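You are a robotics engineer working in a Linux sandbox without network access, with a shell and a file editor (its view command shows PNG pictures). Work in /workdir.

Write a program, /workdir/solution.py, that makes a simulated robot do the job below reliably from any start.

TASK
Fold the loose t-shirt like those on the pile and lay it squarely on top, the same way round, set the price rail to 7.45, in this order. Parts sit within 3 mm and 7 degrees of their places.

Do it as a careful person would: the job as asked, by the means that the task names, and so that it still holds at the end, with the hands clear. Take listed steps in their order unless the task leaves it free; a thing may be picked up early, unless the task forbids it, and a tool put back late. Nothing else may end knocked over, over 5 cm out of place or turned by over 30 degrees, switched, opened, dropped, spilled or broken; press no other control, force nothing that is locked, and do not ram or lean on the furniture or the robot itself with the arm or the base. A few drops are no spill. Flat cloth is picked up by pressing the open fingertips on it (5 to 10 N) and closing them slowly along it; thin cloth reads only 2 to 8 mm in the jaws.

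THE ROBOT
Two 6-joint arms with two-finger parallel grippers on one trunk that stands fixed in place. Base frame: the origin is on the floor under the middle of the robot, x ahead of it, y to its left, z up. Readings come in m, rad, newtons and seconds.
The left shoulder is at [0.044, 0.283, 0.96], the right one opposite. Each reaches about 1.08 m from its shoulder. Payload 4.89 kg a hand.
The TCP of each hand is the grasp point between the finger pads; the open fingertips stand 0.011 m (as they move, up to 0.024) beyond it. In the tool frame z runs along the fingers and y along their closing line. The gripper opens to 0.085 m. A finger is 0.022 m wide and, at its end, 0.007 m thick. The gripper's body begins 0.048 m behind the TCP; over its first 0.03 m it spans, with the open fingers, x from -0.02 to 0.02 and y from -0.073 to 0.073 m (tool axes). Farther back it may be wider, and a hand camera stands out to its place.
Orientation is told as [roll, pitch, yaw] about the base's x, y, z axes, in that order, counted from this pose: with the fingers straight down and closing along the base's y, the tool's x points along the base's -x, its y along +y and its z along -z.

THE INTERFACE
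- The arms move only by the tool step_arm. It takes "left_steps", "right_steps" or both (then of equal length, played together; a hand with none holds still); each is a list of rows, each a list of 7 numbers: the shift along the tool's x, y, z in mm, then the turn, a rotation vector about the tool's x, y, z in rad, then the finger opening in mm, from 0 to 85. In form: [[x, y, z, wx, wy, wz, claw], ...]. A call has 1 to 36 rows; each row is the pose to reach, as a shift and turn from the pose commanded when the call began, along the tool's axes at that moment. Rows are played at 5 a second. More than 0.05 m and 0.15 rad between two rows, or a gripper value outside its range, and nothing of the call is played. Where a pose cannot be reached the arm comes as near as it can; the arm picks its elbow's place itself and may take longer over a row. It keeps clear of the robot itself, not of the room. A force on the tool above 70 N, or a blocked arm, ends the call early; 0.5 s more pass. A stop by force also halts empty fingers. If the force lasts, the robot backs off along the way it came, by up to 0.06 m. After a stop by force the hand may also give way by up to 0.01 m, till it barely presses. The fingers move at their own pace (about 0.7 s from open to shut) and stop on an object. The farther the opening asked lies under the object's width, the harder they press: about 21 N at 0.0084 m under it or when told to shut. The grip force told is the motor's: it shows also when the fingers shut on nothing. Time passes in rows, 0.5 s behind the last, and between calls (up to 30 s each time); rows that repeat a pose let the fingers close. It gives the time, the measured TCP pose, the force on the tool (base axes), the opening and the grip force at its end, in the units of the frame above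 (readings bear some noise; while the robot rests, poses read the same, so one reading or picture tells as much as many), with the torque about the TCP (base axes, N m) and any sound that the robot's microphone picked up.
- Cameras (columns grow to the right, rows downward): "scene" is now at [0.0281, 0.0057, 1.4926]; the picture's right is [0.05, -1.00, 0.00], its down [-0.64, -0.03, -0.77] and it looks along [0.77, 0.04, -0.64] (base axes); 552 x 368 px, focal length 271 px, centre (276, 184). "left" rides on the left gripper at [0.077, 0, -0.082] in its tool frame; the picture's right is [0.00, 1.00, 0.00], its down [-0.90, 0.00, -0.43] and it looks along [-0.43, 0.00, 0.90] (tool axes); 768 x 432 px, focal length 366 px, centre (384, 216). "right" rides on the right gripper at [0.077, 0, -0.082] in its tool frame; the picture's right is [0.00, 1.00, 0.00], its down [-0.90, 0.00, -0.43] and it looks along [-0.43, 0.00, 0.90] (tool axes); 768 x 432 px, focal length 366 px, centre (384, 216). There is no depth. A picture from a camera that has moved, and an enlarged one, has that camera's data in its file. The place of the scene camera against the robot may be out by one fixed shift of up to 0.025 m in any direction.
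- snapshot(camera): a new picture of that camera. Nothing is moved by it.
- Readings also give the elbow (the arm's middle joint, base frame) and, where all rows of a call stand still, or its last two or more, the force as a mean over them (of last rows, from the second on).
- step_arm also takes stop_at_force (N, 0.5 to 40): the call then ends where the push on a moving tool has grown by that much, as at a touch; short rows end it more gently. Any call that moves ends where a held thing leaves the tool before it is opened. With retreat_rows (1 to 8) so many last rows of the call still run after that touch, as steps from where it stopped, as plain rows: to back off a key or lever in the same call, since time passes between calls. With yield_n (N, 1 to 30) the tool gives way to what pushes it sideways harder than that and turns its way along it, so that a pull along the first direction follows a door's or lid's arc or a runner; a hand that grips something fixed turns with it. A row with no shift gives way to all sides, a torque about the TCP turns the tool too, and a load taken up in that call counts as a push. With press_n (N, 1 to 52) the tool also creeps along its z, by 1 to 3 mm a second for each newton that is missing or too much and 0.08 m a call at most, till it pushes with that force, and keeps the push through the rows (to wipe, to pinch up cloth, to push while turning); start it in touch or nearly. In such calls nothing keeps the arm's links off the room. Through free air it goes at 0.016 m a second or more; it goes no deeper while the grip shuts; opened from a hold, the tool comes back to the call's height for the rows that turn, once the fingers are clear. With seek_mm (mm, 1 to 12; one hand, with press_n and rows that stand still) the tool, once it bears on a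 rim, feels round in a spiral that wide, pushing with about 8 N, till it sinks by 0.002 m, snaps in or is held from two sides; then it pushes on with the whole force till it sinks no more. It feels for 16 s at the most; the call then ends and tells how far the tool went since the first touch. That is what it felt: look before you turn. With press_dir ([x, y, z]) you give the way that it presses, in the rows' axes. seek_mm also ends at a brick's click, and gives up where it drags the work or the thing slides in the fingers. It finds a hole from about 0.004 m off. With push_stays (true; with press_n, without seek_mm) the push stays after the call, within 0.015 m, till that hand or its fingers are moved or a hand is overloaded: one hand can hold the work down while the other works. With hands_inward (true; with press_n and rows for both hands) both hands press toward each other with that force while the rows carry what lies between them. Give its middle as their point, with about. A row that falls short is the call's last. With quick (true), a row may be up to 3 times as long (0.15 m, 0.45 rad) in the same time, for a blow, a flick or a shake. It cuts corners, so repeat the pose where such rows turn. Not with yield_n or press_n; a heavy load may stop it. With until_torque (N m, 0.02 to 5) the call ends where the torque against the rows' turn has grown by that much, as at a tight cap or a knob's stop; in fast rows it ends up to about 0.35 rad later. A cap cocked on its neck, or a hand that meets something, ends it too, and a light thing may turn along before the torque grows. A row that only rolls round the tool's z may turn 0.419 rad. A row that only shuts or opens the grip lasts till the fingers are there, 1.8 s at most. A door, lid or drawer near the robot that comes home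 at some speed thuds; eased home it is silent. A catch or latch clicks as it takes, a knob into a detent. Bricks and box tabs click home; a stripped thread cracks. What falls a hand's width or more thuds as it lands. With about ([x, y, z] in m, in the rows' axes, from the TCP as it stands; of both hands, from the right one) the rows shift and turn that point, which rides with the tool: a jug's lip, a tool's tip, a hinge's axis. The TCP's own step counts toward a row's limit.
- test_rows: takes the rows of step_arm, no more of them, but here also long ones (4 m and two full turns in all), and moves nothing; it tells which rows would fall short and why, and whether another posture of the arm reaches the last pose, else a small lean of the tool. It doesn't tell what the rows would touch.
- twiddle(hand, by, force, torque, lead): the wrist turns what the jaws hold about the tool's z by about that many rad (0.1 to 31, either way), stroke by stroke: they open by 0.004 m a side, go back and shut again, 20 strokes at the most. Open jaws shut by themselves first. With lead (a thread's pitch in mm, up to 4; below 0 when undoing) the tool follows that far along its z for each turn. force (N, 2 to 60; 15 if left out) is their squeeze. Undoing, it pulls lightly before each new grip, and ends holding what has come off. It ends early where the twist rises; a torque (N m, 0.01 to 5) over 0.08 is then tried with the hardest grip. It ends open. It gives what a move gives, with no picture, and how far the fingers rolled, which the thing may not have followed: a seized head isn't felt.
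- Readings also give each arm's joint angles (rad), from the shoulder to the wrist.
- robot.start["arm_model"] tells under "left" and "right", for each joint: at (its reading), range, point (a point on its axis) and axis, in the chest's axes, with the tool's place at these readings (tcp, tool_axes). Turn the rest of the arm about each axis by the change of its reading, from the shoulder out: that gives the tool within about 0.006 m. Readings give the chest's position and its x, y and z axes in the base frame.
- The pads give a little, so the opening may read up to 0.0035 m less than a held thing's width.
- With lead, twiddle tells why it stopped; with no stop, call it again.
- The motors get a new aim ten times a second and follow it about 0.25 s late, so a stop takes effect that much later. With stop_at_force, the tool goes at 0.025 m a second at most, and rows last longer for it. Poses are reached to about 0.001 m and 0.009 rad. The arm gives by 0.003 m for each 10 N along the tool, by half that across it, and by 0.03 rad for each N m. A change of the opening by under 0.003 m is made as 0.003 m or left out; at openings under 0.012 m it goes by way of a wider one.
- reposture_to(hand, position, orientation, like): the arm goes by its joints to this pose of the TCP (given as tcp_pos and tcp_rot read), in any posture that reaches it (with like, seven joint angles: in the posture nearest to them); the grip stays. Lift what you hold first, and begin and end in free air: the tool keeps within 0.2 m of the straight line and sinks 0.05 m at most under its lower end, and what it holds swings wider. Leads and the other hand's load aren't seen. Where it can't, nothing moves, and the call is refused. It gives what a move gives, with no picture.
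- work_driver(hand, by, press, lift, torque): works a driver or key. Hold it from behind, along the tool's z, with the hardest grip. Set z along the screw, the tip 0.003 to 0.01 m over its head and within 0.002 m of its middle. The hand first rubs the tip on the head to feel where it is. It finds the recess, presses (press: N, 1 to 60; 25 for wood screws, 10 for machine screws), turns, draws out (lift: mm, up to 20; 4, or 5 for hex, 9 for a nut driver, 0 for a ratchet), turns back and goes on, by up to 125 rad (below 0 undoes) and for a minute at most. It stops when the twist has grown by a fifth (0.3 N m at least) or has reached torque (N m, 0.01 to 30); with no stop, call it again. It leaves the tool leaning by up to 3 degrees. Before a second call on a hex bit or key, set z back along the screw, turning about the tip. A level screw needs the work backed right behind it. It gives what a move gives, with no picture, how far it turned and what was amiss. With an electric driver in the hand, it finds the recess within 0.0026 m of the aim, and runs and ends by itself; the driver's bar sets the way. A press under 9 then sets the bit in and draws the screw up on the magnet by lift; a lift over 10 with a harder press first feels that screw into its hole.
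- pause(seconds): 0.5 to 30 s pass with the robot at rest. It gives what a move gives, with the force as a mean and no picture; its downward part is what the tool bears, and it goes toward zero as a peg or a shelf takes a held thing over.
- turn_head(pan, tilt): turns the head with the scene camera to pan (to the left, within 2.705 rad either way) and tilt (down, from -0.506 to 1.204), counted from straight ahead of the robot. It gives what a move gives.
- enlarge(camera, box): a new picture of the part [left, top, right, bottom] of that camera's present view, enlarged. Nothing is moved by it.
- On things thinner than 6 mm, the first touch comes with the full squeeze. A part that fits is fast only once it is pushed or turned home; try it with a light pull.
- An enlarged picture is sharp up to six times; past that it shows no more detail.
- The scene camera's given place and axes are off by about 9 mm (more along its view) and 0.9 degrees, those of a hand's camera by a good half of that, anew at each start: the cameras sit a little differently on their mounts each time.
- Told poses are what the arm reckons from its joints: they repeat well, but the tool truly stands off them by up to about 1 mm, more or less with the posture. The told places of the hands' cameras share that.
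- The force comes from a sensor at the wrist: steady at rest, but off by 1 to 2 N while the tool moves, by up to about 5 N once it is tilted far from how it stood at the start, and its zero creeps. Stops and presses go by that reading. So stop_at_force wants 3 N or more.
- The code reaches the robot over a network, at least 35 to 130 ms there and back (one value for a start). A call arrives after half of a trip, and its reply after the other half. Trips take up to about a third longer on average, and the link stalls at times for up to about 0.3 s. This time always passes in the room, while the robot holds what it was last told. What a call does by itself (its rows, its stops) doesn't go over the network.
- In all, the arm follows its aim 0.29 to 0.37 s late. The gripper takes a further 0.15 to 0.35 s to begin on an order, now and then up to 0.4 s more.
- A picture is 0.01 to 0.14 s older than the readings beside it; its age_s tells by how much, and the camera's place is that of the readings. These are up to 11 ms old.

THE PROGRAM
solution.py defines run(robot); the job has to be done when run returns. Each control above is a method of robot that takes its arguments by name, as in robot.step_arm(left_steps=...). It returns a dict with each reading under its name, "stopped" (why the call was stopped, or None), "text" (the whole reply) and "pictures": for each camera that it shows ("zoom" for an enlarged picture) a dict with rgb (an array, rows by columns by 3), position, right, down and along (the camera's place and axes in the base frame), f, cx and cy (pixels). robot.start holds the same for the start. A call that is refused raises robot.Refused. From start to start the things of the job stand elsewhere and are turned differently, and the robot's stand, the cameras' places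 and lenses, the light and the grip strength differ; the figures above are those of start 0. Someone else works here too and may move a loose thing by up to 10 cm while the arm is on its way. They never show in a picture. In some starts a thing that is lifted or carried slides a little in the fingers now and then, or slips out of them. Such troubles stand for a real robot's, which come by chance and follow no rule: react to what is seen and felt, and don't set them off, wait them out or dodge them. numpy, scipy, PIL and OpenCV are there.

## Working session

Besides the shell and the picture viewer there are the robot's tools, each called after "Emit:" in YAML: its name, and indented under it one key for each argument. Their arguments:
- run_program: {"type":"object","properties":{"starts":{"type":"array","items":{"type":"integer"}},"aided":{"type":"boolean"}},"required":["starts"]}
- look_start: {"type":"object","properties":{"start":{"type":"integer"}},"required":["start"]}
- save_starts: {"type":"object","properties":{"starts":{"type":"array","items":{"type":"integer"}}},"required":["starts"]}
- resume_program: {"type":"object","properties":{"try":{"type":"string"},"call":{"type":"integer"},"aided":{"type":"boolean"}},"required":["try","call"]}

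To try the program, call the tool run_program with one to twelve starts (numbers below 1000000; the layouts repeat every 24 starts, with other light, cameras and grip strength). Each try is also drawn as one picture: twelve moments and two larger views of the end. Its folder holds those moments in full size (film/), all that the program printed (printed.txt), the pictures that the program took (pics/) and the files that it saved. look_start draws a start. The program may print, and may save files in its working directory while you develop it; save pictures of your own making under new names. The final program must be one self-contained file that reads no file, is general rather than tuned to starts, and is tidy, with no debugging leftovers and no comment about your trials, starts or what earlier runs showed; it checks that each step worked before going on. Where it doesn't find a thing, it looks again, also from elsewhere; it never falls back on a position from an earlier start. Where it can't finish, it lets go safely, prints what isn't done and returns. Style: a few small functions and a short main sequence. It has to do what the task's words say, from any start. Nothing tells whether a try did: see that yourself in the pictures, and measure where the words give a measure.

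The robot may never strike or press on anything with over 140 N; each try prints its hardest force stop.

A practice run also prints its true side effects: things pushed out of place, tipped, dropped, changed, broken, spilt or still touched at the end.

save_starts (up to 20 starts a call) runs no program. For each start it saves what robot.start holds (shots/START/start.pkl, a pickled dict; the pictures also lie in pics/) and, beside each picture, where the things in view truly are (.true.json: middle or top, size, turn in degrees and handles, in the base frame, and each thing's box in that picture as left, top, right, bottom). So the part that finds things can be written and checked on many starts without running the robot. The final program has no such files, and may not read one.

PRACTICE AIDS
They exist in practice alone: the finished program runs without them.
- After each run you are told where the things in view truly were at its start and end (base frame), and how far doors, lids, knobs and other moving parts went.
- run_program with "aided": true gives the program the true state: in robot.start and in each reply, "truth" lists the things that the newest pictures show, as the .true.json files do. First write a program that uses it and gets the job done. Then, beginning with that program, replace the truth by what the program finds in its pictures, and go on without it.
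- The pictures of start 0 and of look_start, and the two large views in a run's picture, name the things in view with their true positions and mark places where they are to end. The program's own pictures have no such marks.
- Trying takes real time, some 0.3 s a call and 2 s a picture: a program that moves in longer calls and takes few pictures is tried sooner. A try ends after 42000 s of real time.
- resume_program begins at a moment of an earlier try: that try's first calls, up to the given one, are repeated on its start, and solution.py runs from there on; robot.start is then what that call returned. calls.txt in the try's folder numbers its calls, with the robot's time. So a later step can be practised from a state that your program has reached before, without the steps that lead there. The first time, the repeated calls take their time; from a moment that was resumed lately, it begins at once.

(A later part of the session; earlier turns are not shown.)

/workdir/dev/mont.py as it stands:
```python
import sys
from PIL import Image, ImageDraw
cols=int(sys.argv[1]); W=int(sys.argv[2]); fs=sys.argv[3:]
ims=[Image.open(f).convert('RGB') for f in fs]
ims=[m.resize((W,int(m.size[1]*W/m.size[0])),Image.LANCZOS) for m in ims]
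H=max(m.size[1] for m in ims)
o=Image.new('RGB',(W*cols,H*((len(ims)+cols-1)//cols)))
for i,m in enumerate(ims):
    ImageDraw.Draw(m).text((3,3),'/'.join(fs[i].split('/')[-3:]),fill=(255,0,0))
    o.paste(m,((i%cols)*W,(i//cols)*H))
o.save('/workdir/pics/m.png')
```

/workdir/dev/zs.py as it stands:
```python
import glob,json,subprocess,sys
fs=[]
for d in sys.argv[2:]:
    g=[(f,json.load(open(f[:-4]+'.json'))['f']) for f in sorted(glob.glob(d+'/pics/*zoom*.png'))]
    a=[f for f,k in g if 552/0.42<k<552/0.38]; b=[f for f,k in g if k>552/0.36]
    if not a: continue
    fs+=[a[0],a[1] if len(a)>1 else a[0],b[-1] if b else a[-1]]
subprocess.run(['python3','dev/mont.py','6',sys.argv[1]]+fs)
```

```bash
cd /workdir; for d in runs/046*; do echo $d; grep -E -A1 "^LAID" $d/log.txt | tail -1 | tr -d , | cut -c7-170;  grep -E "FAKE|lay_on_pile|sticks_out" $d/log.txt | cut -c1-30 | tr '\n' ';'; echo; done; python3 dev/zs.py 280 runs/046*
```

```text
runs/046_start1056
true corners [[-113 -92] [102 -98] [104 81] [-107 80]] own [[73 31] [67 -46] [34 -17] [45 -6]] neck [108 -9] z 0.043 top 0.077
FAKE thin;lay_on_pile -> False t=260 ;lay_on_pile -> True t=296 ;sticks_out -> 0.01156009770127;
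runs/046_start1063
FAKE stale pile;lay_on_pile -> False t=376 ;
runs/046_start1066
true corners [[-107 -97] [111 -100] [113 83] [-102 76]] own [[71 50] [46 -37] [46 -14] [59 -11]] neck [120 -9] z 0.041 top 0.079
lay_on_pile -> True t=469 ;sticks_out -> 0.01281944104442;
runs/046_start1069
true corners [[-114 -96] [92 -116] [97 79] [-110 74]] own [[79 48] [72 -47] [39 -18] [36 -27]] neck [103 -20] z 0.043 top 0.076
lay_on_pile -> True t=220 ;sticks_out -> 0.01384129873952;
runs/046_start1071
true corners [[-94 -87] [93 -122] [89 92] [-107 77]] own [[69 66] [40 -37] [81 -69] [43 9]] neck [108 2] z 0.043 top 0.081
FAKE stale pile;lay_on_pile -> False t=317 ;lay_on_pile -> False t=347 ;lay_on_pile -> False t=364 ;lay_on_pile -> False t=381 ;lay_on_pile -> True t=414 ;sticks_out -> 0.01387793834720;
runs/046_start1072
true corners [[-116 -94] [96 -107] [98 71] [-113 74]] own [[81 26] [67 -42] [40 -10] [21 -15]] neck [104 -17] z 0.043 top 0.077
lay_on_pile -> True t=405 ;sticks_out -> 0.01247764919109;
```

View /workdir/pics/m.png

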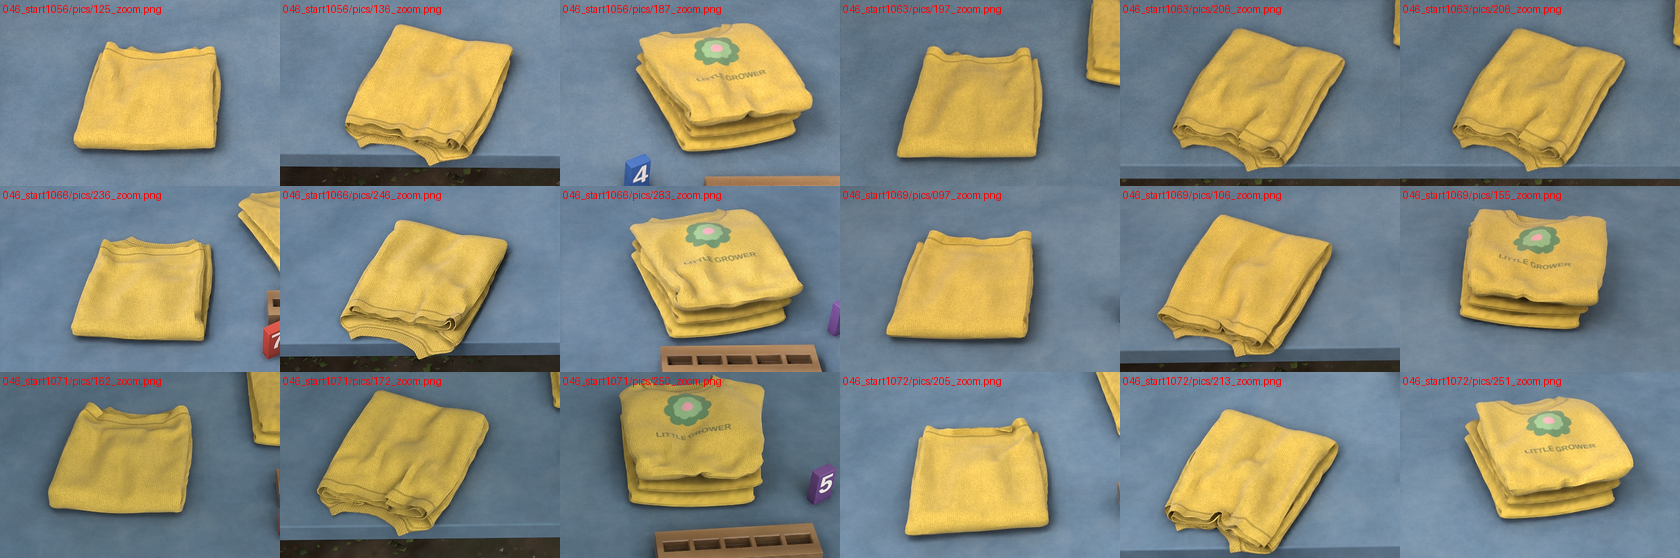

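```bash
cd /workdir; for d in runs/046*; do grep -A1 "^find_crease" $d/log.txt | grep "true corners" | head -1 | tr -d , | cut -c7-140; done; sed -n '/^def lay_on_pile/,/^def push_pile/p' src/e_pile.py; sed -n '/^def find_crease/,$p' src/d_shirt.py
```

```text
true corners [[-16 -105] [-11 85] [-215 66] [-208 -110]] own [[-210 7] [-207 -45] [-150 -21] [-137 -7]] neck [-216 -13] z 0.002 top 0.
true corners [[-9 -93] [-13 87] [-212 70] [-210 -94]] own [[-203 -4] [-209 -36] [-151 -24] [-146 -5]] neck [-212 -7] z 0.002 top 0.036
true corners [[-8 -93] [-13 90] [-223 75] [-217 -96]] own [[-197 6] [-195 -39] [-158 -13] [-143 -14]] neck [-225 -5] z 0.002 top 0.037
true corners [[-10 -101] [-14 84] [-221 56] [-205 -111]] own [[-212 2] [-206 -39] [-147 -15] [-133 -25]] neck [-212 -25] z 0.002 top 0
true corners [[-18 -97] [-9 84] [-216 66] [-214 -98]] own [[-209 14] [-210 -44] [-154 -20] [-128 -4]] neck [-216 -13] z 0.002 top 0.03
true corners [[-16 -104] [-16 87] [-208 60] [-210 -102]] own [[-209 -3] [-204 -34] [-146 -9] [-125 3]] neck [-202 -16] z 0.007 top 0.0
def lay_on_pile(cell, packet, pile, last_try):
    """Lifts the packet by its crease and lays it face up on the pile, or back if that has moved; tells which."""
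    arms, crease = cell.arms, find_crease(cell, packet)
    lifting = [vee(crease, *stop) for stop in [(0.005, 0.02, 0), (-0.065, 0.17, 10), (-0.105, 0.29, 30)]]
    far, *down = laying_path(pile)
    if pinch(cell, crease_grips(crease), dict.fromkeys(SIDES, crease.u)) and (last_try or holds_cloth(arms, ALL_LAYERS)):
        arms.go(lifting + [far] * 4, step=0.02)
        seen = cell.find([cell.zoom(pile.xy, 0.6)], 'yellow', PILE, [pile.angle], 0.002) or pile
        if holds_cloth(arms) and seen.near(pile, 0.015, 8):
            arms.go(down + down[-1:], step=0.012)
            arms.go([vee(pile, u, PILE_HEIGHT + height, 45, 30)
                     for u, height in [(-0.1, 0.014), (-0.107, 0.018), (-0.16, 0.04)]], step=0.012)
            arms.lift(0.16)
            return True
        arms.go(lifting[::-1], step=0.02)
    arms.let_go()
    return False


def push_pile(cell, pile, goal):
def find_crease(cell, packet):
    """The middle of the packet's crease, with u pointing out of the packet."""
    view, pixels = see_shirt(cell)
    rough = Place(packet.xy, packet.angle - np.pi)
    u, v = ((view.points(pixels, 0.010) - rough()) @ np.array([rough.u, rough.v]).T).T
    middle = np.mean(np.percentile(v[u > u.max() - 0.05], [0.5, 99.5]))
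    left, right = (u[abs(v - middle - side * 0.06) < 0.012].max() for side in (1, -1))
    return Place(rough((left + right) / 2, middle), rough.angle + np.arctan2(right - left, 0.12))
```

```bash
cd /workdir; ls; ls src dev; wc -l src/*; cat dev/build.sh; cat dev/g11.py
```

```text
__pycache__
dev
pics
runs
shots
solution.py
src
start0
dev:
at.py
base.py
build.sh
cal.pkl
crop.py
data.py
e1.py
e10.py
e11.py
e2.py
e3.py
e4.py
e5.py
e6.py
e7.py
e8.py
e9.py
ed.py
f1.py
f2.py
flaps.py
g1.py
g10.py
g11.py
g2.py
g3.py
g4.py
g5.py
g6.py
g7.py
g8.py
g9.py
hang.py
hooks.py
kin.py
last.sh
lg.sh
main_shirt.py
mock.py
mont.py
mv.py
off.py
pin.py
rb.sh
rect.py
res.py
see.py
sm.sh
src_019
src_020
strips.py
t1.py
t10.py
t11.py
t12.py
t13.py
t14.py
t15.py
t16.py
t2.py
t3.py
t4.py
t5.py
t6.py
t7.py
t8.py
t9.py
x1.py
x2.py
zm.sh
zs.py
zsel.py

src:
a_motion.py
b_vision.py
c_cell.py
d_shirt.py
e_pile.py
f_tiles.py
z_main.py
  206 src/a_motion.py
  173 src/b_vision.py
  101 src/c_cell.py
  223 src/d_shirt.py
  121 src/e_pile.py
  238 src/f_tiles.py
   21 src/z_main.py
 1083 total
cd /workdir; cat src/[a-y]_*.py > solution.py; if [ -n "$1" ]; then cat dev/hooks.py "$@" >> solution.py; else cat src/z_main.py >> solution.py; fi; python3 -m py_compile solution.py
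_lay=lay_on_pile; _n=[0]
def lay_on_pile(cell,packet,pile,last_try):
    global ALL_LAYERS
    _n[0]+=1; ALL_LAYERS=3.7
    if cell.near_edge<0.62 and pile.xy[1]<-0.09 and _n[0]==1:
        if pile.angle>radians(8): print('FAKE thin'); ALL_LAYERS=99
        else: print('FAKE stale pile'); pile=Place(pile.xy+[-0.02,0.05],pile.angle)
    r=_lay(cell,packet,pile,last_try)
    if r:
        cell.arms.park(); cell.zoom(pile.xy,0.35); print('LAID',_shirt_truth(pile))
    return r
# ---------------------------------------------------------------- the job

def attempt(cell, what, step, *arguments):
    """Runs a step; where it can't be finished, lets go and says so."""
    try:
        step(cell, *arguments)
    except (Failed, cell.robot.Refused) as reason:
        cell.arms.let_go()
        print(f'Not done: {what} ({reason}).')


def run(robot):
    try:
        cell = Cell(robot)
        pockets = plan_pockets(cell)
    except (Failed, robot.Refused) as reason:
        print(f'Not done: the shirt and the price ({reason}).')
        return
    attempt(cell, 'folding the shirt onto the pile', stack_shirt)
    cell.arms.park()
```

```bash
cd /workdir; cat src/a_motion.py src/b_vision.py
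```

```text
"""Fold the loose t-shirt, lay it on the pile and set the price rail to 7.45.

Points are in the robot's base frame, except that heights count from the table top.
"""
from collections import namedtuple

import cv2
import numpy as np
from numpy import radians
from scipy import ndimage
from scipy.optimize import least_squares
from scipy.spatial.transform import Rotation


class Failed(Exception):
    """A step could not be done."""


# ---------------------------------------------------------------- geometry

UP = np.array([0.0, 0.0, 1.0])
SIDES = {'left': 1, 'right': -1}
ARM_BASE = {'left': np.array([0.06, 0.42]), 'right': np.array([0.06, -0.42])}
PARKED = {'left': np.array([0.57, 0.68, 0.26]), 'right': np.array([0.57, -0.58, 0.26])}
SHOULDER_HEIGHT = 0.96
ROUGH_TABLE_HEIGHT = 0.74  # the cameras are calibrated to it; the arms measure the true height by touch
FINGERS_DOWN = np.diag([-1.0, 1.0, -1.0])
FINGERTIP = 0.0235  # how far the shut fingertips stand beyond the TCP


def about(axis, angle):
    return Rotation.from_euler(axis, angle).as_matrix()


def wrapped(angle, period=2 * np.pi):
    return (angle + period / 2) % period - period / 2


def bearing(vector):
    return np.arctan2(vector[1], vector[0])


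def aim(heading=0.0, pitch=0.0, roll=0.0, spin=0.0):
    """Tool axes: fingers down and spun, then tipped leftward by roll and forward by pitch."""
    return about('z', heading) @ about('y', -pitch) @ about('x', roll) @ about('z', spin) @ FINGERS_DOWN


class Place:
    """A level frame on the table: u runs ahead along its angle, v to the left."""

    def __init__(self, xy, angle):
        self.xy, self.angle = np.array(xy[:2], float), angle
        self.u, self.v = about('z', angle).T[:2]

    def __call__(self, u=0.0, v=0.0, height=0.0):
        return np.array([*self.xy, height]) + u * self.u + v * self.v

    def points(self, local):
        return local @ np.array([self.u, self.v, UP]) + self()

    def toward(self, other, share):
        return Place(self.xy + share * (other.xy - self.xy), self.angle + share * (other.angle - self.angle))

    def near(self, other, distance, degrees):
        return np.linalg.norm(self.xy - other.xy) < distance and abs(self.angle - other.angle) < radians(degrees)


def placed(point, at, angle):
    """The place, turned by angle, whose own point (u, v) lies at the given spot."""
    return Place(np.array(at) - Place((0, 0), angle)(*point)[:2], angle)


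class Pose(namedtuple('Pose', 'tip axes opening')):
    """A hand: where its fingertips are when shut, its tool axes and its opening in mm."""

    def moved(self, by):
        return self._replace(tip=self.tip + by)

    def opened(self, opening):
        return self._replace(opening=opening)

    @property
    def tcp(self):
        return self.tip - FINGERTIP * self.axes[:, 2]


def touching(point, axes, opening=0):
    """The pose in which the lowest edge of the fingertips is at the point."""
    edge = 0.010 * np.clip(-3 * axes[2, 0], -1, 1)
    drawn_back = 0.0125 * (opening / 85) ** 2
    return Pose(point + axes @ [-edge, 0, drawn_back], axes, opening)


# ---------------------------------------------------------------- moving the arms

def tilt_and_yaw(hand, pose):
    """The tool's tilt and its yaw, the latter within the range of the last joint."""
    fingers = pose.axes[:, 2]
    tilt = np.cross(-UP, fingers)
    tilt *= np.arccos(np.clip(-fingers[2], -1, 1)) / (np.linalg.norm(tilt) + 1e-12)
    level = Rotation.from_rotvec(-tilt).as_matrix() @ pose.axes @ FINGERS_DOWN
    outward = bearing(pose.tip[:2] - ARM_BASE[hand])
    return np.array([*tilt[:2], outward + wrapped(bearing(level[:, 0]) - outward)])


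def blend(hand, a, b, share):
    x, y, yaw = (1 - share) * tilt_and_yaw(hand, a) + share * tilt_and_yaw(hand, b)
    axes = Rotation.from_rotvec([x, y, 0]).as_matrix() @ aim(yaw)
    return Pose(a.tip + share * (b.tip - a.tip), axes, a.opening + share * (b.opening - a.opening))


class Arms:
    """Plays poses on the two arms and keeps track of where they are."""

    def __init__(self, robot):
        self.robot, self.table, self.reply = robot, ROUGH_TABLE_HEIGHT, robot.start
        self.pose = {hand: self.measured(hand, min(85, self.width(hand))) for hand in SIDES}

    def width(self, hand):
        return 1000 * self.reply[hand + '_width']

    def measured(self, hand, opening=0):
        axes = Rotation.from_euler('xyz', self.reply[hand + '_tcp_rot']).as_matrix() @ FINGERS_DOWN
        return Pose(self.reply[hand + '_tcp_pos'] + FINGERTIP * axes[:, 2] - self.table * UP, axes, opening)

    def reaches(self, hand, pose):
        """Whether the pose leaves the elbow a little bent."""
        fingers = pose.axes[:, 2]
        wrist = pose.tcp - 0.242 * fingers - [*ARM_BASE[hand], SHOULDER_HEIGHT - self.table]
        out = np.linalg.norm(wrist[:2])
        plane = bearing(wrist) + SIDES[hand] * np.arcsin(0.134 / out)
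        link = np.array([-fingers[2], fingers[:2] @ [np.cos(plane), np.sin(plane)]])
        return np.linalg.norm([np.sqrt(out ** 2 - 0.134 ** 2), wrist[2]] - 0.1 * link / np.linalg.norm(link)) < 0.798

    def least_pitch(self, hand, poses_at, most=38):
        """The smallest pitch at which all the poses that go with it are within reach."""
        return next((pitch for pitch in radians(np.arange(most + 1))
                     if all(self.reaches(hand, pose) for pose in poses_at(pitch))), radians(most))

    def go(self, stops, step=0.045, **options):
        """Takes the hands through the stops (each a dict of poses by hand); tells whether they arrived."""
        now = {hand: self.pose[hand] for stop in stops for hand in stop}
        rows = []
        for stop in stops:
            goal = {**now, **stop}
            count = 1 + int(max(max(np.linalg.norm(goal[h].tcp - now[h].tcp) / step,
                                    np.linalg.norm(tilt_and_yaw(h, goal[h]) - tilt_and_yaw(h, now[h])) / 0.14) for h in now))
            rows += [{h: blend(h, now[h], goal[h], i / count) for h in now} for i in range(1, count + 1)]
            now = goal
        return all(self.play(rows[i:i + 36], **options) for i in range(0, len(rows), 36))

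    def move(self, hand, *poses, **options):
        return self.go([{hand: pose} for pose in poses], **options)

    def play(self, rows, **options):
        steps = {}
        for hand in rows[0]:
            start = self.pose[hand]
            steps[hand + '_steps'] = [[*(1000 * start.axes.T @ (row[hand].tcp - start.tcp)).tolist(),
                                       *Rotation.from_matrix(start.axes.T @ row[hand].axes).as_rotvec().tolist(),
                                       float(row[hand].opening)] for row in rows]
        self.reply = self.robot.step_arm(**steps, **options)
        arrived = not self.reply['stopped']
        for hand, goal in rows[-1].items():
            actual = self.measured(hand, goal.opening)
            miss = np.linalg.norm(actual.tip - goal.tip)
            arrived = arrived and miss < (0.04 if 'press_n' in options else 0.015)
            self.pose[hand] = goal if arrived and 'press_n' not in options else actual
        return arrived

    def lift(self, height=0.12, hands=SIDES):
        """Raises those of the hands that are lower than the height."""
        for _ in range(3):
            low = {h: self.pose[h].moved((height - self.pose[h].tip[2]) * UP) for h in hands
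                   if self.pose[h].tip[2] < height - 0.01}
            if not low or self.go([low]):
                return

    def let_go(self, hands=SIDES):
        self.play([{h: self.pose[h].opened(min(85, max(30, self.width(h) + 12))) for h in hands}] * 3)
        self.lift(hands=hands)

    def park(self):
        """Takes both hands out of the scene camera's view of the table."""
        for _ in range(3):
            self.lift()
            away = {h: Pose(tip, aim(), self.pose[h].opening) for h, tip in PARKED.items()
                    if np.linalg.norm(self.pose[h].tip - tip) > 0.02}
            if not away or self.go([away]):
                return


def carried(pose, start, now):
    """The pose that goes along with a thing as it moves from start to now."""
    turn = about('z', now.angle - start.angle)
    return Pose(now() + turn @ (pose.tip - start()), turn @ pose.axes, pose.opening)


def shifted(poses, by):
    return {hand: pose.moved(by) for hand, pose in poses.items()}


def opened(poses, opening):
    return {hand: pose.opened(opening) for hand, pose in poses.items()}


# ---------------------------------------------------------------- pictures

# Colours as (log R/G, log B/G, log brightness), counted from the table's colour; each lit and in shade.
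COLOURS = {'table': [(0, 0, 0), (0, 0, -0.5)], 'yellow': [(0.36, -0.87, 0.07), (0.45, -1.1, -0.5)],
           'wood': [(0.44, -0.48, 0), (0.6, -0.6, -0.7)], 'green': [(-0.25, -0.5, -0.06), (-0.4, -0.55, -0.7)],
           'red': [(0.96, -0.26, -0.06), (1.2, -0.2, -0.7)], 'blue': [(-0.16, 0.3, 0.04), (-0.3, 0.4, -0.6)],
           'purple': [(0.5, 0.33, 0.08), (0.55, 0.4, -0.6)], 'black': [(0.21, -0.12, -0.45), (0.2, -0.1, -1.2)],
           'white': [(0.2, -0.13, 0.4), (0.2, -0.13, 0.1)]}
CELL = 0.002
RASTER = np.stack(np.meshgrid(np.arange(0.5, 1.4, CELL), np.arange(-0.7, 0.85, CELL), 0, indexing='ij'), -1)[:, :, 0]
DIRECTIONS = np.array([[np.cos(a), np.sin(a)] for a in radians(np.arange(0, 360, 7.5))])


class View:
    """A picture with the corrected place of its camera."""

    def __init__(self, picture, camera, error):
        self.picture, self.camera = picture, camera
        self.middle, self.focal = np.array([picture['cx'], picture['cy']]), picture['f']
        self.correct(error)
        light = np.log(cv2.GaussianBlur(picture['rgb'], (0, 0), 0.7).astype(np.float32) + 4)
        red, green, blue = np.moveaxis(light, -1, 0)
        self.shade = light.mean(-1)
        colour = np.stack([red - green, blue - green, self.shade], -1)
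        bluish = colour[(blue - red > 0.14) & (blue - red < 0.5) & (self.shade > 4.2)]
        weight = np.float32([1, 1, 0.3])
        kinds = np.concatenate(list(COLOURS.values()), dtype=np.float32) * weight
        colour = (colour - np.median(bluish[::5], 0)) * weight
        likeness = colour @ kinds.T - (kinds ** 2).sum(1) / 2
        likeness = np.moveaxis(np.maximum(likeness[..., ::2], likeness[..., 1::2]), -1, 0)
        self.likeliest = dict(zip(COLOURS, likeness == likeness.max(0)))
        self.beats_table = dict(zip(COLOURS, likeness > likeness[0]))

    def correct(self, error):
        axes = np.column_stack([self.picture[k] for k in ('right', 'down', 'along')])
        self.place = self.picture['position'] + axes @ error[:3] - ROUGH_TABLE_HEIGHT * UP
        self.axes = axes @ Rotation.from_rotvec(error[3:]).as_matrix()

    def pixels(self, points):
        ray = (points - self.place) @ self.axes
        return self.middle + self.focal * ray[..., :2] / np.maximum(ray[..., 2:], 0.01)

    def points(self, pixels, height=0.0):
        ray = np.column_stack([(pixels - self.middle) / self.focal, np.ones(len(pixels))]) @ self.axes.T
        return self.place + ray * (height - self.place[2]) / ray[:, 2:]

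    def sample(self, image, points):
        at = (self.pixels(points) - 0.5).astype(np.float32)
        return cv2.remap(image.astype(np.float32), at[..., 0], at[..., 1], cv2.INTER_LINEAR)

    def mask(self, colour):
        """Where the colour shows, up to the middle of its blurred edge against the table."""
        core = ndimage.binary_opening(self.likeliest[colour])
        return core | ndimage.binary_dilation(core, iterations=3, mask=self.beats_table[colour])

    def painted(self, colour):
        """Where the colour shows, together with white signs printed on it."""
        mask = self.mask(colour)
        signs = self.mask('white') & ndimage.binary_dilation(mask, iterations=6)
        return ndimage.binary_closing(mask | signs, iterations=2)

    def covered_by(self, points):
        hull = cv2.convexHull(np.clip(self.pixels(points), -2e4, 2e4).astype(np.int32))
        return cv2.fillConvexPoly(np.zeros(self.shade.shape, np.uint8), hull, 1) > 0


def blobs(mask, neck=2, least=60):
    """The pixels of each patch of the mask; patches that touch by a thin neck are told apart."""
    cores, count = ndimage.label(ndimage.binary_erosion(mask, iterations=neck))
    if not count:
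        return []
    distance, nearest = ndimage.distance_transform_edt(cores == 0, return_indices=True)
    owner = cores[tuple(nearest)] * (mask & (distance < 2.5 * neck))
    sizes = np.bincount(owner.ravel())
    return [np.argwhere(owner == k)[:, ::-1] + 0.5 for k in 1 + np.argsort(-sizes[1:])[:8] if sizes[k] >= least]


def prism(outline, low, high):
    return np.array([(u, v, h) for u, v in outline for h in (low, high)])


def block(length, width, low, high):
    return prism([(a * length / 2, b * width / 2) for a in (-1, 1) for b in (-1, 1)], low, high)


def size_ratio(view, pixels, shape):
    """How large the patch is against the shape, were that to stand in its place."""
    there = view.points(pixels.mean(0, keepdims=True), shape[:, 2].mean())[0]
    return np.sqrt(np.prod(np.ptp(pixels, axis=0)) / np.prod(np.ptp(view.pixels(Place(there, 0).points(shape)), axis=0)))


def fit(view, pixels, shape, angles):
    """Places a shape, turned near one of the angles, so that its outline hugs the pixels; gives misfit (m) and place."""
    extent = (pixels @ DIRECTIONS.T).max(0)
    middle = view.points(pixels.mean(0, keepdims=True), shape[:, 2].mean())[0]
    size = np.linalg.norm(middle - view.place) / view.focal

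    def gaps(x):
        gap = (view.pixels(Place(x[:2], x[2]).points(shape)) @ DIRECTIONS.T).max(0) - extent
        return gap - np.clip(gap.mean(), -1.5, 1.0)

    fits = [least_squares(gaps, [*placed(shape.mean(0)[:2], middle[:2], a).xy, a], loss='soft_l1', x_scale=[1, 1, 20],
                          bounds=([-9, -9, a - 0.8], [9, 9, a + 0.8])) for a in angles]
    best = min(fits, key=lambda f: f.cost)
    return size * np.abs(best.fun).mean(), Place(best.x[:2], best.x[2])


# ---------------------------------------------------------------- calibrating the cameras

def bare_table(view):
    return view.sample(view.mask('table'), RASTER) > 0.5


def mottling(view):
    """The fine pattern of the bare table top from above, and where it is seen."""
    bare = cv2.erode(bare_table(view).astype(np.float32), np.ones((7, 7)))
    shade = view.sample(view.shade, RASTER) * bare
    fine, coarse = (cv2.GaussianBlur(shade, (0, 0), s) / (cv2.GaussianBlur(bare, (0, 0), s) + 1e-6) for s in (1, 5))
    return np.clip(fine - coarse, -0.02, 0.02) * bare, bare


def same_spots(first, second, reach, size=48):
    """Pairs of points at which two rasters of mottling show the same patch of table."""
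    both, pairs = first[1] * second[1] > 0, []
    for i in range(reach, both.shape[0] - size - reach, size // 2):
        for j in range(reach, both.shape[1] - size - reach, size // 2):
            patch = np.s_[i:i + size, j:j + size]
            if both[patch].mean() < 0.6:
                continue
            around = second[0][i - reach:i + size + reach, j - reach:j + size + reach]
            score = cv2.matchTemplate(around, first[0][patch], cv2.TM_CCOEFF_NORMED)
            p, q = np.unravel_index(score.argmax(), score.shape)
            if score[p, q] > 0.5 and 0 < p < 2 * reach and 0 < q < 2 * reach:
                peak = [(a - c) / (2 * (a - 2 * b + c)) for a, b, c in (score[p - 1:p + 2, q], score[p, q - 1:q + 2])]
                here = RASTER[patch][both[patch]].mean(0)
                pairs.append([here, here + CELL * np.array([p + peak[0] - reach, q + peak[1] - reach, 0])])
    return np.array(pairs).reshape(-1, 2, 3)


def calibrate(views):
    """The errors of the camera mounts that make all views agree on the table top, if they can be told."""
    spread = np.repeat([0.005, 0.009, 0.02, 0.016], 3)
    x = np.zeros(12)

    def disagreement(x):
        for view in views:
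            view.correct(x[:6] if view.camera == 'right' else x[6:])
        return np.concatenate([x / spread] + [1000 * (a.points(p) - b.points(q))[:, :2].ravel() for a, p, b, q in links])

    for reach in (36, 4):
        rasters, links = [mottling(view) for view in views], []
        for i, a in enumerate(views):
            for j, b in enumerate(views[:i]):
                pairs = same_spots(rasters[i], rasters[j], reach)
                links.append((a, a.pixels(pairs[:, 0]), b, b.pixels(pairs[:, 1])))
        for loss in ('soft_l1', 'cauchy'):
            x = least_squares(disagreement, x, loss=loss, x_scale=spread).x
        disagreement(x)
    if min(sum(len(p) for a, p, b, _ in links if (a.camera == b.camera) == same) for same in (True, False)) < 30:
        return {}
    return {'right': x[:6], 'scene': x[6:]}


def table_edges(views):
    """The x of the table's near edge and the y of its right edge, from views taken over the table."""
    top = ndimage.binary_opening(sum(bare_table(view) for view in views) > 0, iterations=2)
    parts = ndimage.label(top)[0]
    top = parts == 1 + np.bincount(parts.ravel())[1:].argmax()
    near = RASTER[top.argmax(0)[top.any(0)], 0, 0]
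    right = RASTER[0, top.argmax(1)[top.any(1)], 1]
    return [np.median(edge[edge < np.percentile(edge, 15) + 0.008]) - CELL / 2 for edge in (near, right)]
```

```bash
cd /workdir; cat src/c_cell.py src/d_shirt.py
```

```text
# ---------------------------------------------------------------- the work place

Sighting = namedtuple('Sighting', 'misfit place kind')
SHIRT_SIDE, RAIL_SIDE = (0.83, 0.25), (0.8, -0.23)
LOOKOUTS = [Pose(np.array([0.66, 0.08, 0.39]), aim(radians(20), radians(12)), 85),
            Pose(np.array([0.62, -0.25, 0.32]), aim(), 85),
            Pose(np.array([0.74, -0.28, 0.30]), aim(radians(90)), 85),
            Pose(np.array([0.74, -0.12, 0.30]), aim(radians(-90)), 85)]


class Cell:
    """The robot at its table: the arms, the calibrated cameras and what is known of the table."""

    def __init__(self, robot):
        self.robot, self.arms = robot, Arms(robot)
        self.errors = dict.fromkeys(('right', 'scene'), np.zeros(6))
        self.last_seen = self.pile_outline = None
        robot.turn_head(pan=0.0, tilt=0.7)
        self.overview = self.snapshot('scene')
        views = []
        for lower in (0.0, 0.06):
            views += [self.overlook(SHIRT_SIDE), self.overlook(RAIL_SIDE)]
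            views += [self.look_from(pose.moved(-lower * UP)) for pose in LOOKOUTS]
            self.errors.update(calibrate(views))
            if self.errors['right'].any():
                break
        else:
            raise Failed('the cameras could not be calibrated')
        self.near_edge, self.right_edge = table_edges(views[-2:])
        self.top = np.array([[x, y, 0] for x in (self.near_edge, 1.25) for y in (self.right_edge, 0.8)])
        self.feel_table()

    def snapshot(self, camera):
        return View(self.robot.snapshot(camera=camera)['pictures'][camera], camera, self.errors[camera])

    def zoom(self, xy, span=0.8):
        half = span * self.overview.focal * np.array([1 / 2, 1 / 3])
        middle = np.clip(self.overview.pixels(np.array([*xy[:2], 0])), half, 2 * self.overview.middle - half)
        box = np.concatenate([middle - half, middle + half]).astype(int).tolist()
        return View(self.robot.enlarge(camera='scene', box=box)['pictures']['zoom'], 'scene', self.errors['scene'])

    def overlook(self, xy, span=0.8):
        """An enlarged scene picture with the hands out of the way."""
        self.arms.park()
        self.last_seen = self.zoom(xy, span), xy, span
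        return self.last_seen[0]

    def cloth_has_moved(self):
        """Whether cloth now lies where the last overlook showed bare table."""
        before, xy, span = self.last_seen
        bare = ndimage.binary_erosion(before.mask('table'), iterations=4)
        return np.sum(bare & self.zoom(xy, span).mask('yellow')) > 300

    def look_from(self, pose):
        self.arms.move('right', pose, pose)
        return self.snapshot('right')

    def survey(self):
        """Views of the right half of the table, each taken only when the ones before were not enough."""
        yield self.overlook(RAIL_SIDE)
        for pose in LOOKOUTS[::-1]:
            yield self.look_from(pose)

    def free_spot(self, allowed, near, room):
        """The allowed spot of bare table that has room around it and is nearest to a point."""
        bare = bare_table(self.overlook(RAIL_SIDE))
        x, y = RASTER[..., 0], RASTER[..., 1]
        clear = CELL * ndimage.distance_transform_edt(bare | (x < self.near_edge + 0.005))
        margin = np.minimum(x - self.near_edge, y - self.right_edge)
        allowed = allowed & (margin > 0.04) & (x < 0.88)
        cost = np.hypot(x - near[0], y - near[1]) + 30 * np.maximum(room - clear, 0) + 2 * np.maximum(0.08 - margin, 0)
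        return RASTER[allowed][cost[allowed].argmin()]

    def feel_table(self):
        arms = self.arms
        spot = self.free_spot(RASTER[..., 1] < 0.05, near=RAIL_SIDE, room=0.06)
        arms.move('right', Pose(spot + 0.12 * UP, aim(), 0), Pose(spot + 0.025 * UP, aim(), 0))
        arms.move('right', Pose(spot - 0.025 * UP, aim(), 0), step=0.002, stop_at_force=3)
        if not arms.reply['stopped']:
            raise Failed('the table top was not felt')
        arms.table += arms.pose['right'].tip[2] + 0.0003 * arms.reply['right_contact_force'][2]
        arms.pose = {hand: arms.measured(hand, pose.opening) for hand, pose in arms.pose.items()}
        arms.lift()

    def sightings(self, view, colour, shapes, angles, worst):
        """All fair matches of the shapes, given by kind, to the patches of the colour on the table."""
        mask = view.painted(colour) & view.covered_by(np.vstack([self.top, self.top + 0.055 * UP]))
        matches = [Sighting(*fit(view, pixels, shape, angles), kind) for pixels in blobs(mask, 2) + blobs(mask, 5)
                   for kind, shape in shapes.items() if 0.6 < size_ratio(view, pixels, shape) < 1.7]
        return [match for match in matches if match.misfit < worst]

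    def find(self, views, colour, shape, angles, good):
        """The place of a thing by the first view that shows it well, else by the best of them, or None."""
        seen = []
        for view in views:
            seen += self.sightings(view, colour, {colour: shape}, angles, 2 * good)
            if any(match.misfit < good for match in seen):
                break
        return min(seen, key=lambda match: match.misfit).place if seen else None


# ---------------------------------------------------------------- handling cloth

def vee(frame, u, height, pitch=0, opening=0, apart=0.031):
    """Both hands at u, leaning outward, their jaws closing along u; they are close enough to hold the side flaps' edges."""
    return {hand: Pose(frame(u, side * apart, height), aim(frame.angle, radians(pitch), radians(-30 * side), -np.pi / 2), opening)
            for hand, side in SIDES.items()}


def approach(cell, poses):
    """Brings the hands to just above the poses; tells whether they are there and the cloth still lies as seen."""
    cell.arms.lift()
    cell.arms.go([shifted(poses, 0.09 * UP)])
    return cell.arms.go([shifted(poses, 0.008 * UP)]) and not cell.cloth_has_moved()


def slide(cell, hand, point, heading, path):
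    """Presses the open fingertips on a thing and draws it over the table along a path of places."""
    arms = cell.arms

    def poses_at(pitch):
        return [carried(touching(point, aim(heading, pitch), 85), path[0], place) for place in path]

    there = approach(cell, {hand: poses_at(arms.least_pitch(hand, poses_at))[0]})
    if there:
        places = [path[0]] * 4
        for a, b in zip(path, path[1:]):
            count = 1 + int(max(np.linalg.norm(b.xy - a.xy) / 0.015, abs(b.angle - a.angle) / 0.135))
            places += [a.toward(b, i / count) for i in range(1, count + 1)]
        arms.play([{hand: carried(arms.pose[hand], path[0], place)} for place in (places + path[-1:])[:36]], press_n=10)
    arms.lift()
    return there


def pinch(cell, poses, toward):
    """Presses the open fingertips on the cloth and shuts them along it, toward the finger that stands still."""
    arms = cell.arms
    if not approach(cell, poses):
        return False
    arms.play([{h: arms.pose[h].moved(toward[h] * share * pose.opening / 2000).opened((1 - share) * pose.opening)
                for h, pose in poses.items()} for share in (0, 0, 0, 1 / 3, 2 / 3, 1, 1, 1)], press_n=7)
    return holds_cloth(arms)


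def holds_cloth(arms, thicker_than=1.5):
    return all(arms.width(hand) > thicker_than for hand in SIDES)


def release(arms, wipes):
    """Opens the jaws, wipes each hand as given, to lay the edge flat or slip out of it, and rises."""
    path = [(share, 0) for share in (0, 0.5, 0.5, 0.67, 0.83, 1)] + [(1, up) for up in (0.02, 0.05, 0.08)]
    arms.play([{h: arms.pose[h].moved(share * wipe + up * UP).opened(30) for h, wipe in wipes.items()} for share, up in path])


# ---------------------------------------------------------------- folding the shirt

# Half outlines of the shirt, with u from the hem to the collar and v from its middle line.
SPREAD = [(0, 0.1665), (0.249, 0.204), (0.340, 0.259), (0.408, 0.138), (0.45, 0.052)]
FOLDED = [(-0.003, 0.088), (0.44, 0.09), (0.447, 0.055)]
CUFF_GRIP, CUFF_SLANT, HEM_GRIP = (0.318, 0.234), radians(31), (0.011, 0.1565)
PACKET_LENGTH, OVERHANG = 0.235, 0.032


def outline(left, right, thickness):
    return prism(left + [(u, -v) for u, v in right], 0.001, thickness)


STAGES = {'open': outline(SPREAD, SPREAD, 0.003), 'half': outline(SPREAD, FOLDED, 0.004),
          'strip': outline(FOLDED, FOLDED, 0.006), 'packet': block(PACKET_LENGTH, 0.185, 0.002, 0.014)}


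def see_shirt(cell):
    """A view of the shirt, which is the leftmost yellow patch beside the pile, and its pixels."""
    for xy, span in ((SHIRT_SIDE, 0.8), (SHIRT_SIDE, 1.4)):
        view = cell.overlook(xy, span)
        patches = blobs(view.mask('yellow') & ~view.covered_by(cell.pile_outline), round(8 / span), 1300 / span ** 2)
        if patches:
            return view, max(patches, key=lambda pixels: view.points(pixels).mean(0)[1])
    raise Failed('the shirt was not found')


def find_shirt(cell, stages, angle):
    """The shirt's place and at which of the stages of folding it is."""
    view, pixels = see_shirt(cell)
    shirt = min((Sighting(*fit(view, pixels, STAGES[stage], angle + radians([-15, 15])), stage)
                 for stage in stages), key=lambda s: s.misfit)
    if shirt.misfit > 0.014:
        raise Failed('the shirt does not lie in a shape that can be folded')
    return shirt


def crowding(shirt):
    """How far left the shirt's middle line passes the robot; the arms get in each other's way if too far."""
    return shirt(-0.32)[1]


def draw_rightward(cell, shirt, grip_v, limit, least_angle=-np.pi):
    """Pulls the shirt by its right side, swinging it about a point near the collar, until there is room to fold."""
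    swing = max((crowding(shirt) - limit) / 0.87, least_angle - shirt.angle)
    pivot, angle = max((crowding(shirt) - limit) / swing - 0.32, 0.36), shirt.angle + swing
    goal = Place((cell.near_edge + 0.025 + 0.1665 * abs(np.sin(angle)), limit + 0.32 * np.sin(angle)), angle)
    slide(cell, 'left', shirt(0.24 - 0.025 / (pivot - 0.23), grip_v, 0.004), shirt.angle - np.pi / 2, [shirt, goal])


def fold_side(cell, shirt, side):
    """Takes the cuff and the hem corner of one side and folds them over the back."""
    arms = cell.arms
    slant = side * CUFF_SLANT
    cuff, hem = shirt(CUFF_GRIP[0], side * CUFF_GRIP[1]), shirt(HEM_GRIP[0], side * HEM_GRIP[1])
    first = arms.least_pitch('left', lambda pitch: [touching(cuff, aim(shirt.angle + slant, pitch))])
    last = arms.least_pitch('left', lambda pitch: [touching(shirt(0.33, -side * 0.05), aim(shirt.angle - slant, pitch))])
    hem_axes = aim(shirt.angle, radians(20))
    if not pinch(cell, {'left': touching(cuff, aim(shirt.angle + slant, first), 46), 'right': touching(hem, hem_axes, 46)},
                 {'left': -side * Place((0, 0), shirt.angle + slant).v, 'right': -side * shirt.v}):
        return arms.let_go()

    def over(u, v, line, share, extra):
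        turn, flap = np.pi * share, v - line
        return shirt(u, side * (line + flap * np.cos(turn)), 0.85 * flap * np.sin(turn) + 0.002 + (0.010 + extra) * share)

    arms.go([{'left': touching(over(0.330, 0.214, 0.107, share, 0.003 * (side > 0)),
                               aim(shirt.angle + slant * np.cos(np.pi * share), first + (last - first) * share)),
              'right': touching(over(0.011, 0.1335, 0.088, share, 0), hem_axes)} for share in np.arange(1, 17) / 16])
    off_the_corner = 0.01 * UP - 0.018 * Place((0, 0), shirt.angle - slant).u
    release(arms, {'left': off_the_corner, 'right': -side * 0.03 * shirt.v})


def take_hem(cell, shirt):
    """Scoops up the hem that hangs over the table's edge and shuts the jaws on its faces."""
    edge = Place((cell.near_edge, shirt.xy[1] + np.tan(shirt.angle) * (cell.near_edge - shirt.xy[0])), 0)

    def lower_finger_at(u, height, opening, pitch=70):
        poses = vee(edge, u, height, pitch, opening)
        across = np.cos(radians(pitch)) * edge.u + np.sin(radians(pitch)) * UP
        return {h: p.moved(across * opening / 2000 + 0.0125 * (opening / 85) ** 2 * p.axes[:, 2]) for h, p in poses.items()}

    cell.arms.go([lower_finger_at(-0.08, 0.1, 75, 30), lower_finger_at(-0.055, -0.042, 75)])
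    cell.arms.go([lower_finger_at(-0.009, -0.042, 75), lower_finger_at(-0.009, -0.002, 70)], step=0.012)
    cell.arms.play([lower_finger_at(-0.009, 0, opening) for opening in (55, 40, 25, 10, 0, 0, 0)])
    return edge if holds_cloth(cell.arms) else None


def fold_hem(cell, shirt):
    """Draws the strip back by its hem and lays the hem on the shoulders."""
    arms = cell.arms
    edge = take_hem(cell, shirt)
    if not edge:
        return arms.let_go()
    crease = Place(edge() + 0.04 * shirt.u, shirt.angle - radians(1))
    further = 2 * (shirt.xy[0] - edge.xy[0] + OVERHANG) - 0.015
    lean = max(arms.least_pitch(hand, lambda pitch: [vee(crease, 0.215 + further, 0.05, np.degrees(pitch))[hand]], 25)
               for hand in SIDES)
    arc = [vee(Place(crease(-0.19 * np.cos(turn) + further * share), 2 * crease.angle * share), 0,
               (0.19 - 0.025 * share) * np.sin(turn) + 0.018 * share, max(np.degrees(lean), 25 - 82 * share))
           for share, turn in zip(np.linspace(0, 1, 19), np.linspace(radians(45), np.pi, 19))]
    arms.go([vee(edge, -0.012, 0.03, 65), arc[0]], step=0.015)
    arms.go(arc[1:])
    release(arms, dict.fromkeys(SIDES, 0.035 * crease.u))


def work_line(cell):
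    """The y along which both hands reach the packet's far end: further right, the further off the table is."""
    return 0.16 - 0.9 * (cell.near_edge - 0.6)


def fold_next(cell, shirt, last_try):
    """Slides the shirt to where its next fold can be made or, if it is there, makes that fold."""
    stage, shirt = shirt.kind, shirt.place
    over_edge = Place((cell.near_edge - OVERHANG + 0.006, work_line(cell)), -0.05 * shirt.angle)
    if stage == 'open' and crowding(shirt) > 0.24 and not last_try:
        sleeve_clears_pile = (cell.pile_outline[:, 1].max() + 0.02 + 0.259 - 0.205) / 0.66
        draw_rightward(cell, shirt, -0.13, 0.205, sleeve_clears_pile)
    elif stage == 'half' and crowding(shirt) > 0.065 and not last_try:
        draw_rightward(cell, shirt, -0.06, 0.025)
    elif stage != 'strip':
        fold_side(cell, shirt, -1 if stage == 'open' else 1)
    elif last_try or (-0.017 < shirt.xy[0] + OVERHANG - cell.near_edge < 0.009 and abs(shirt.angle) < radians(7)):
        fold_hem(cell, shirt)
    else:
        slide(cell, 'left', shirt(0.2, 0, 0.006), shirt.angle, [shirt, over_edge])


def fold_shirt(cell):
    """Folds both sides in and the hem up, looking after each move; gives the place of the packet."""
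    shirt = find_shirt(cell, ['open'], 0)
    for stage, folded in zip(STAGES, list(STAGES)[1:]):
        for move in range(7):
            fold_next(cell, shirt, last_try=move > 3)
            shirt = find_shirt(cell, [stage, folded], shirt.place.angle)
            if shirt.kind == folded:
                break
        else:
            raise Failed('the shirt could not be picked up to fold it')
    return shirt.place


def crease_grips(crease):
    return {hand: touching(pose.tip, pose.axes, 52) for hand, pose in vee(crease, -0.018, 0, apart=0.043).items()}


def turn_packet(cell, packet):
    """Turns the folded shirt on the table until its crease points away from the robot, within reach of both hands."""
    goal = Place((cell.near_edge + 0.10, 0.19), radians(165))
    for _ in range(4):
        grips = crease_grips(Place(packet(-0.015 - PACKET_LENGTH / 2), packet.angle - np.pi))
        if packet.angle > radians(150) and all(cell.arms.reaches(h, p.moved(0.05 * UP)) for h, p in grips.items()):
            return packet
        turn = 1.04 * (goal.angle - packet.angle)
        turned = slide(cell, 'left', packet(0, 0, 0.015), radians(-10) - turn / 2,
                       [packet, Place(goal.xy, packet.angle + turn)])
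        packet = find_shirt(cell, ['packet'], goal.angle if turned else packet.angle).place
    raise Failed('the folded shirt could not be turned round')


def find_crease(cell, packet):
    """The middle of the packet's crease, with u pointing out of the packet."""
    view, pixels = see_shirt(cell)
    rough = Place(packet.xy, packet.angle - np.pi)
    u, v = ((view.points(pixels, 0.010) - rough()) @ np.array([rough.u, rough.v]).T).T
    middle = np.mean(np.percentile(v[u > u.max() - 0.05], [0.5, 99.5]))
    left, right = (u[abs(v - middle - side * 0.06) < 0.012].max() for side in (1, -1))
    return Place(rough((left + right) / 2, middle), rough.angle + np.arctan2(right - left, 0.12))
```

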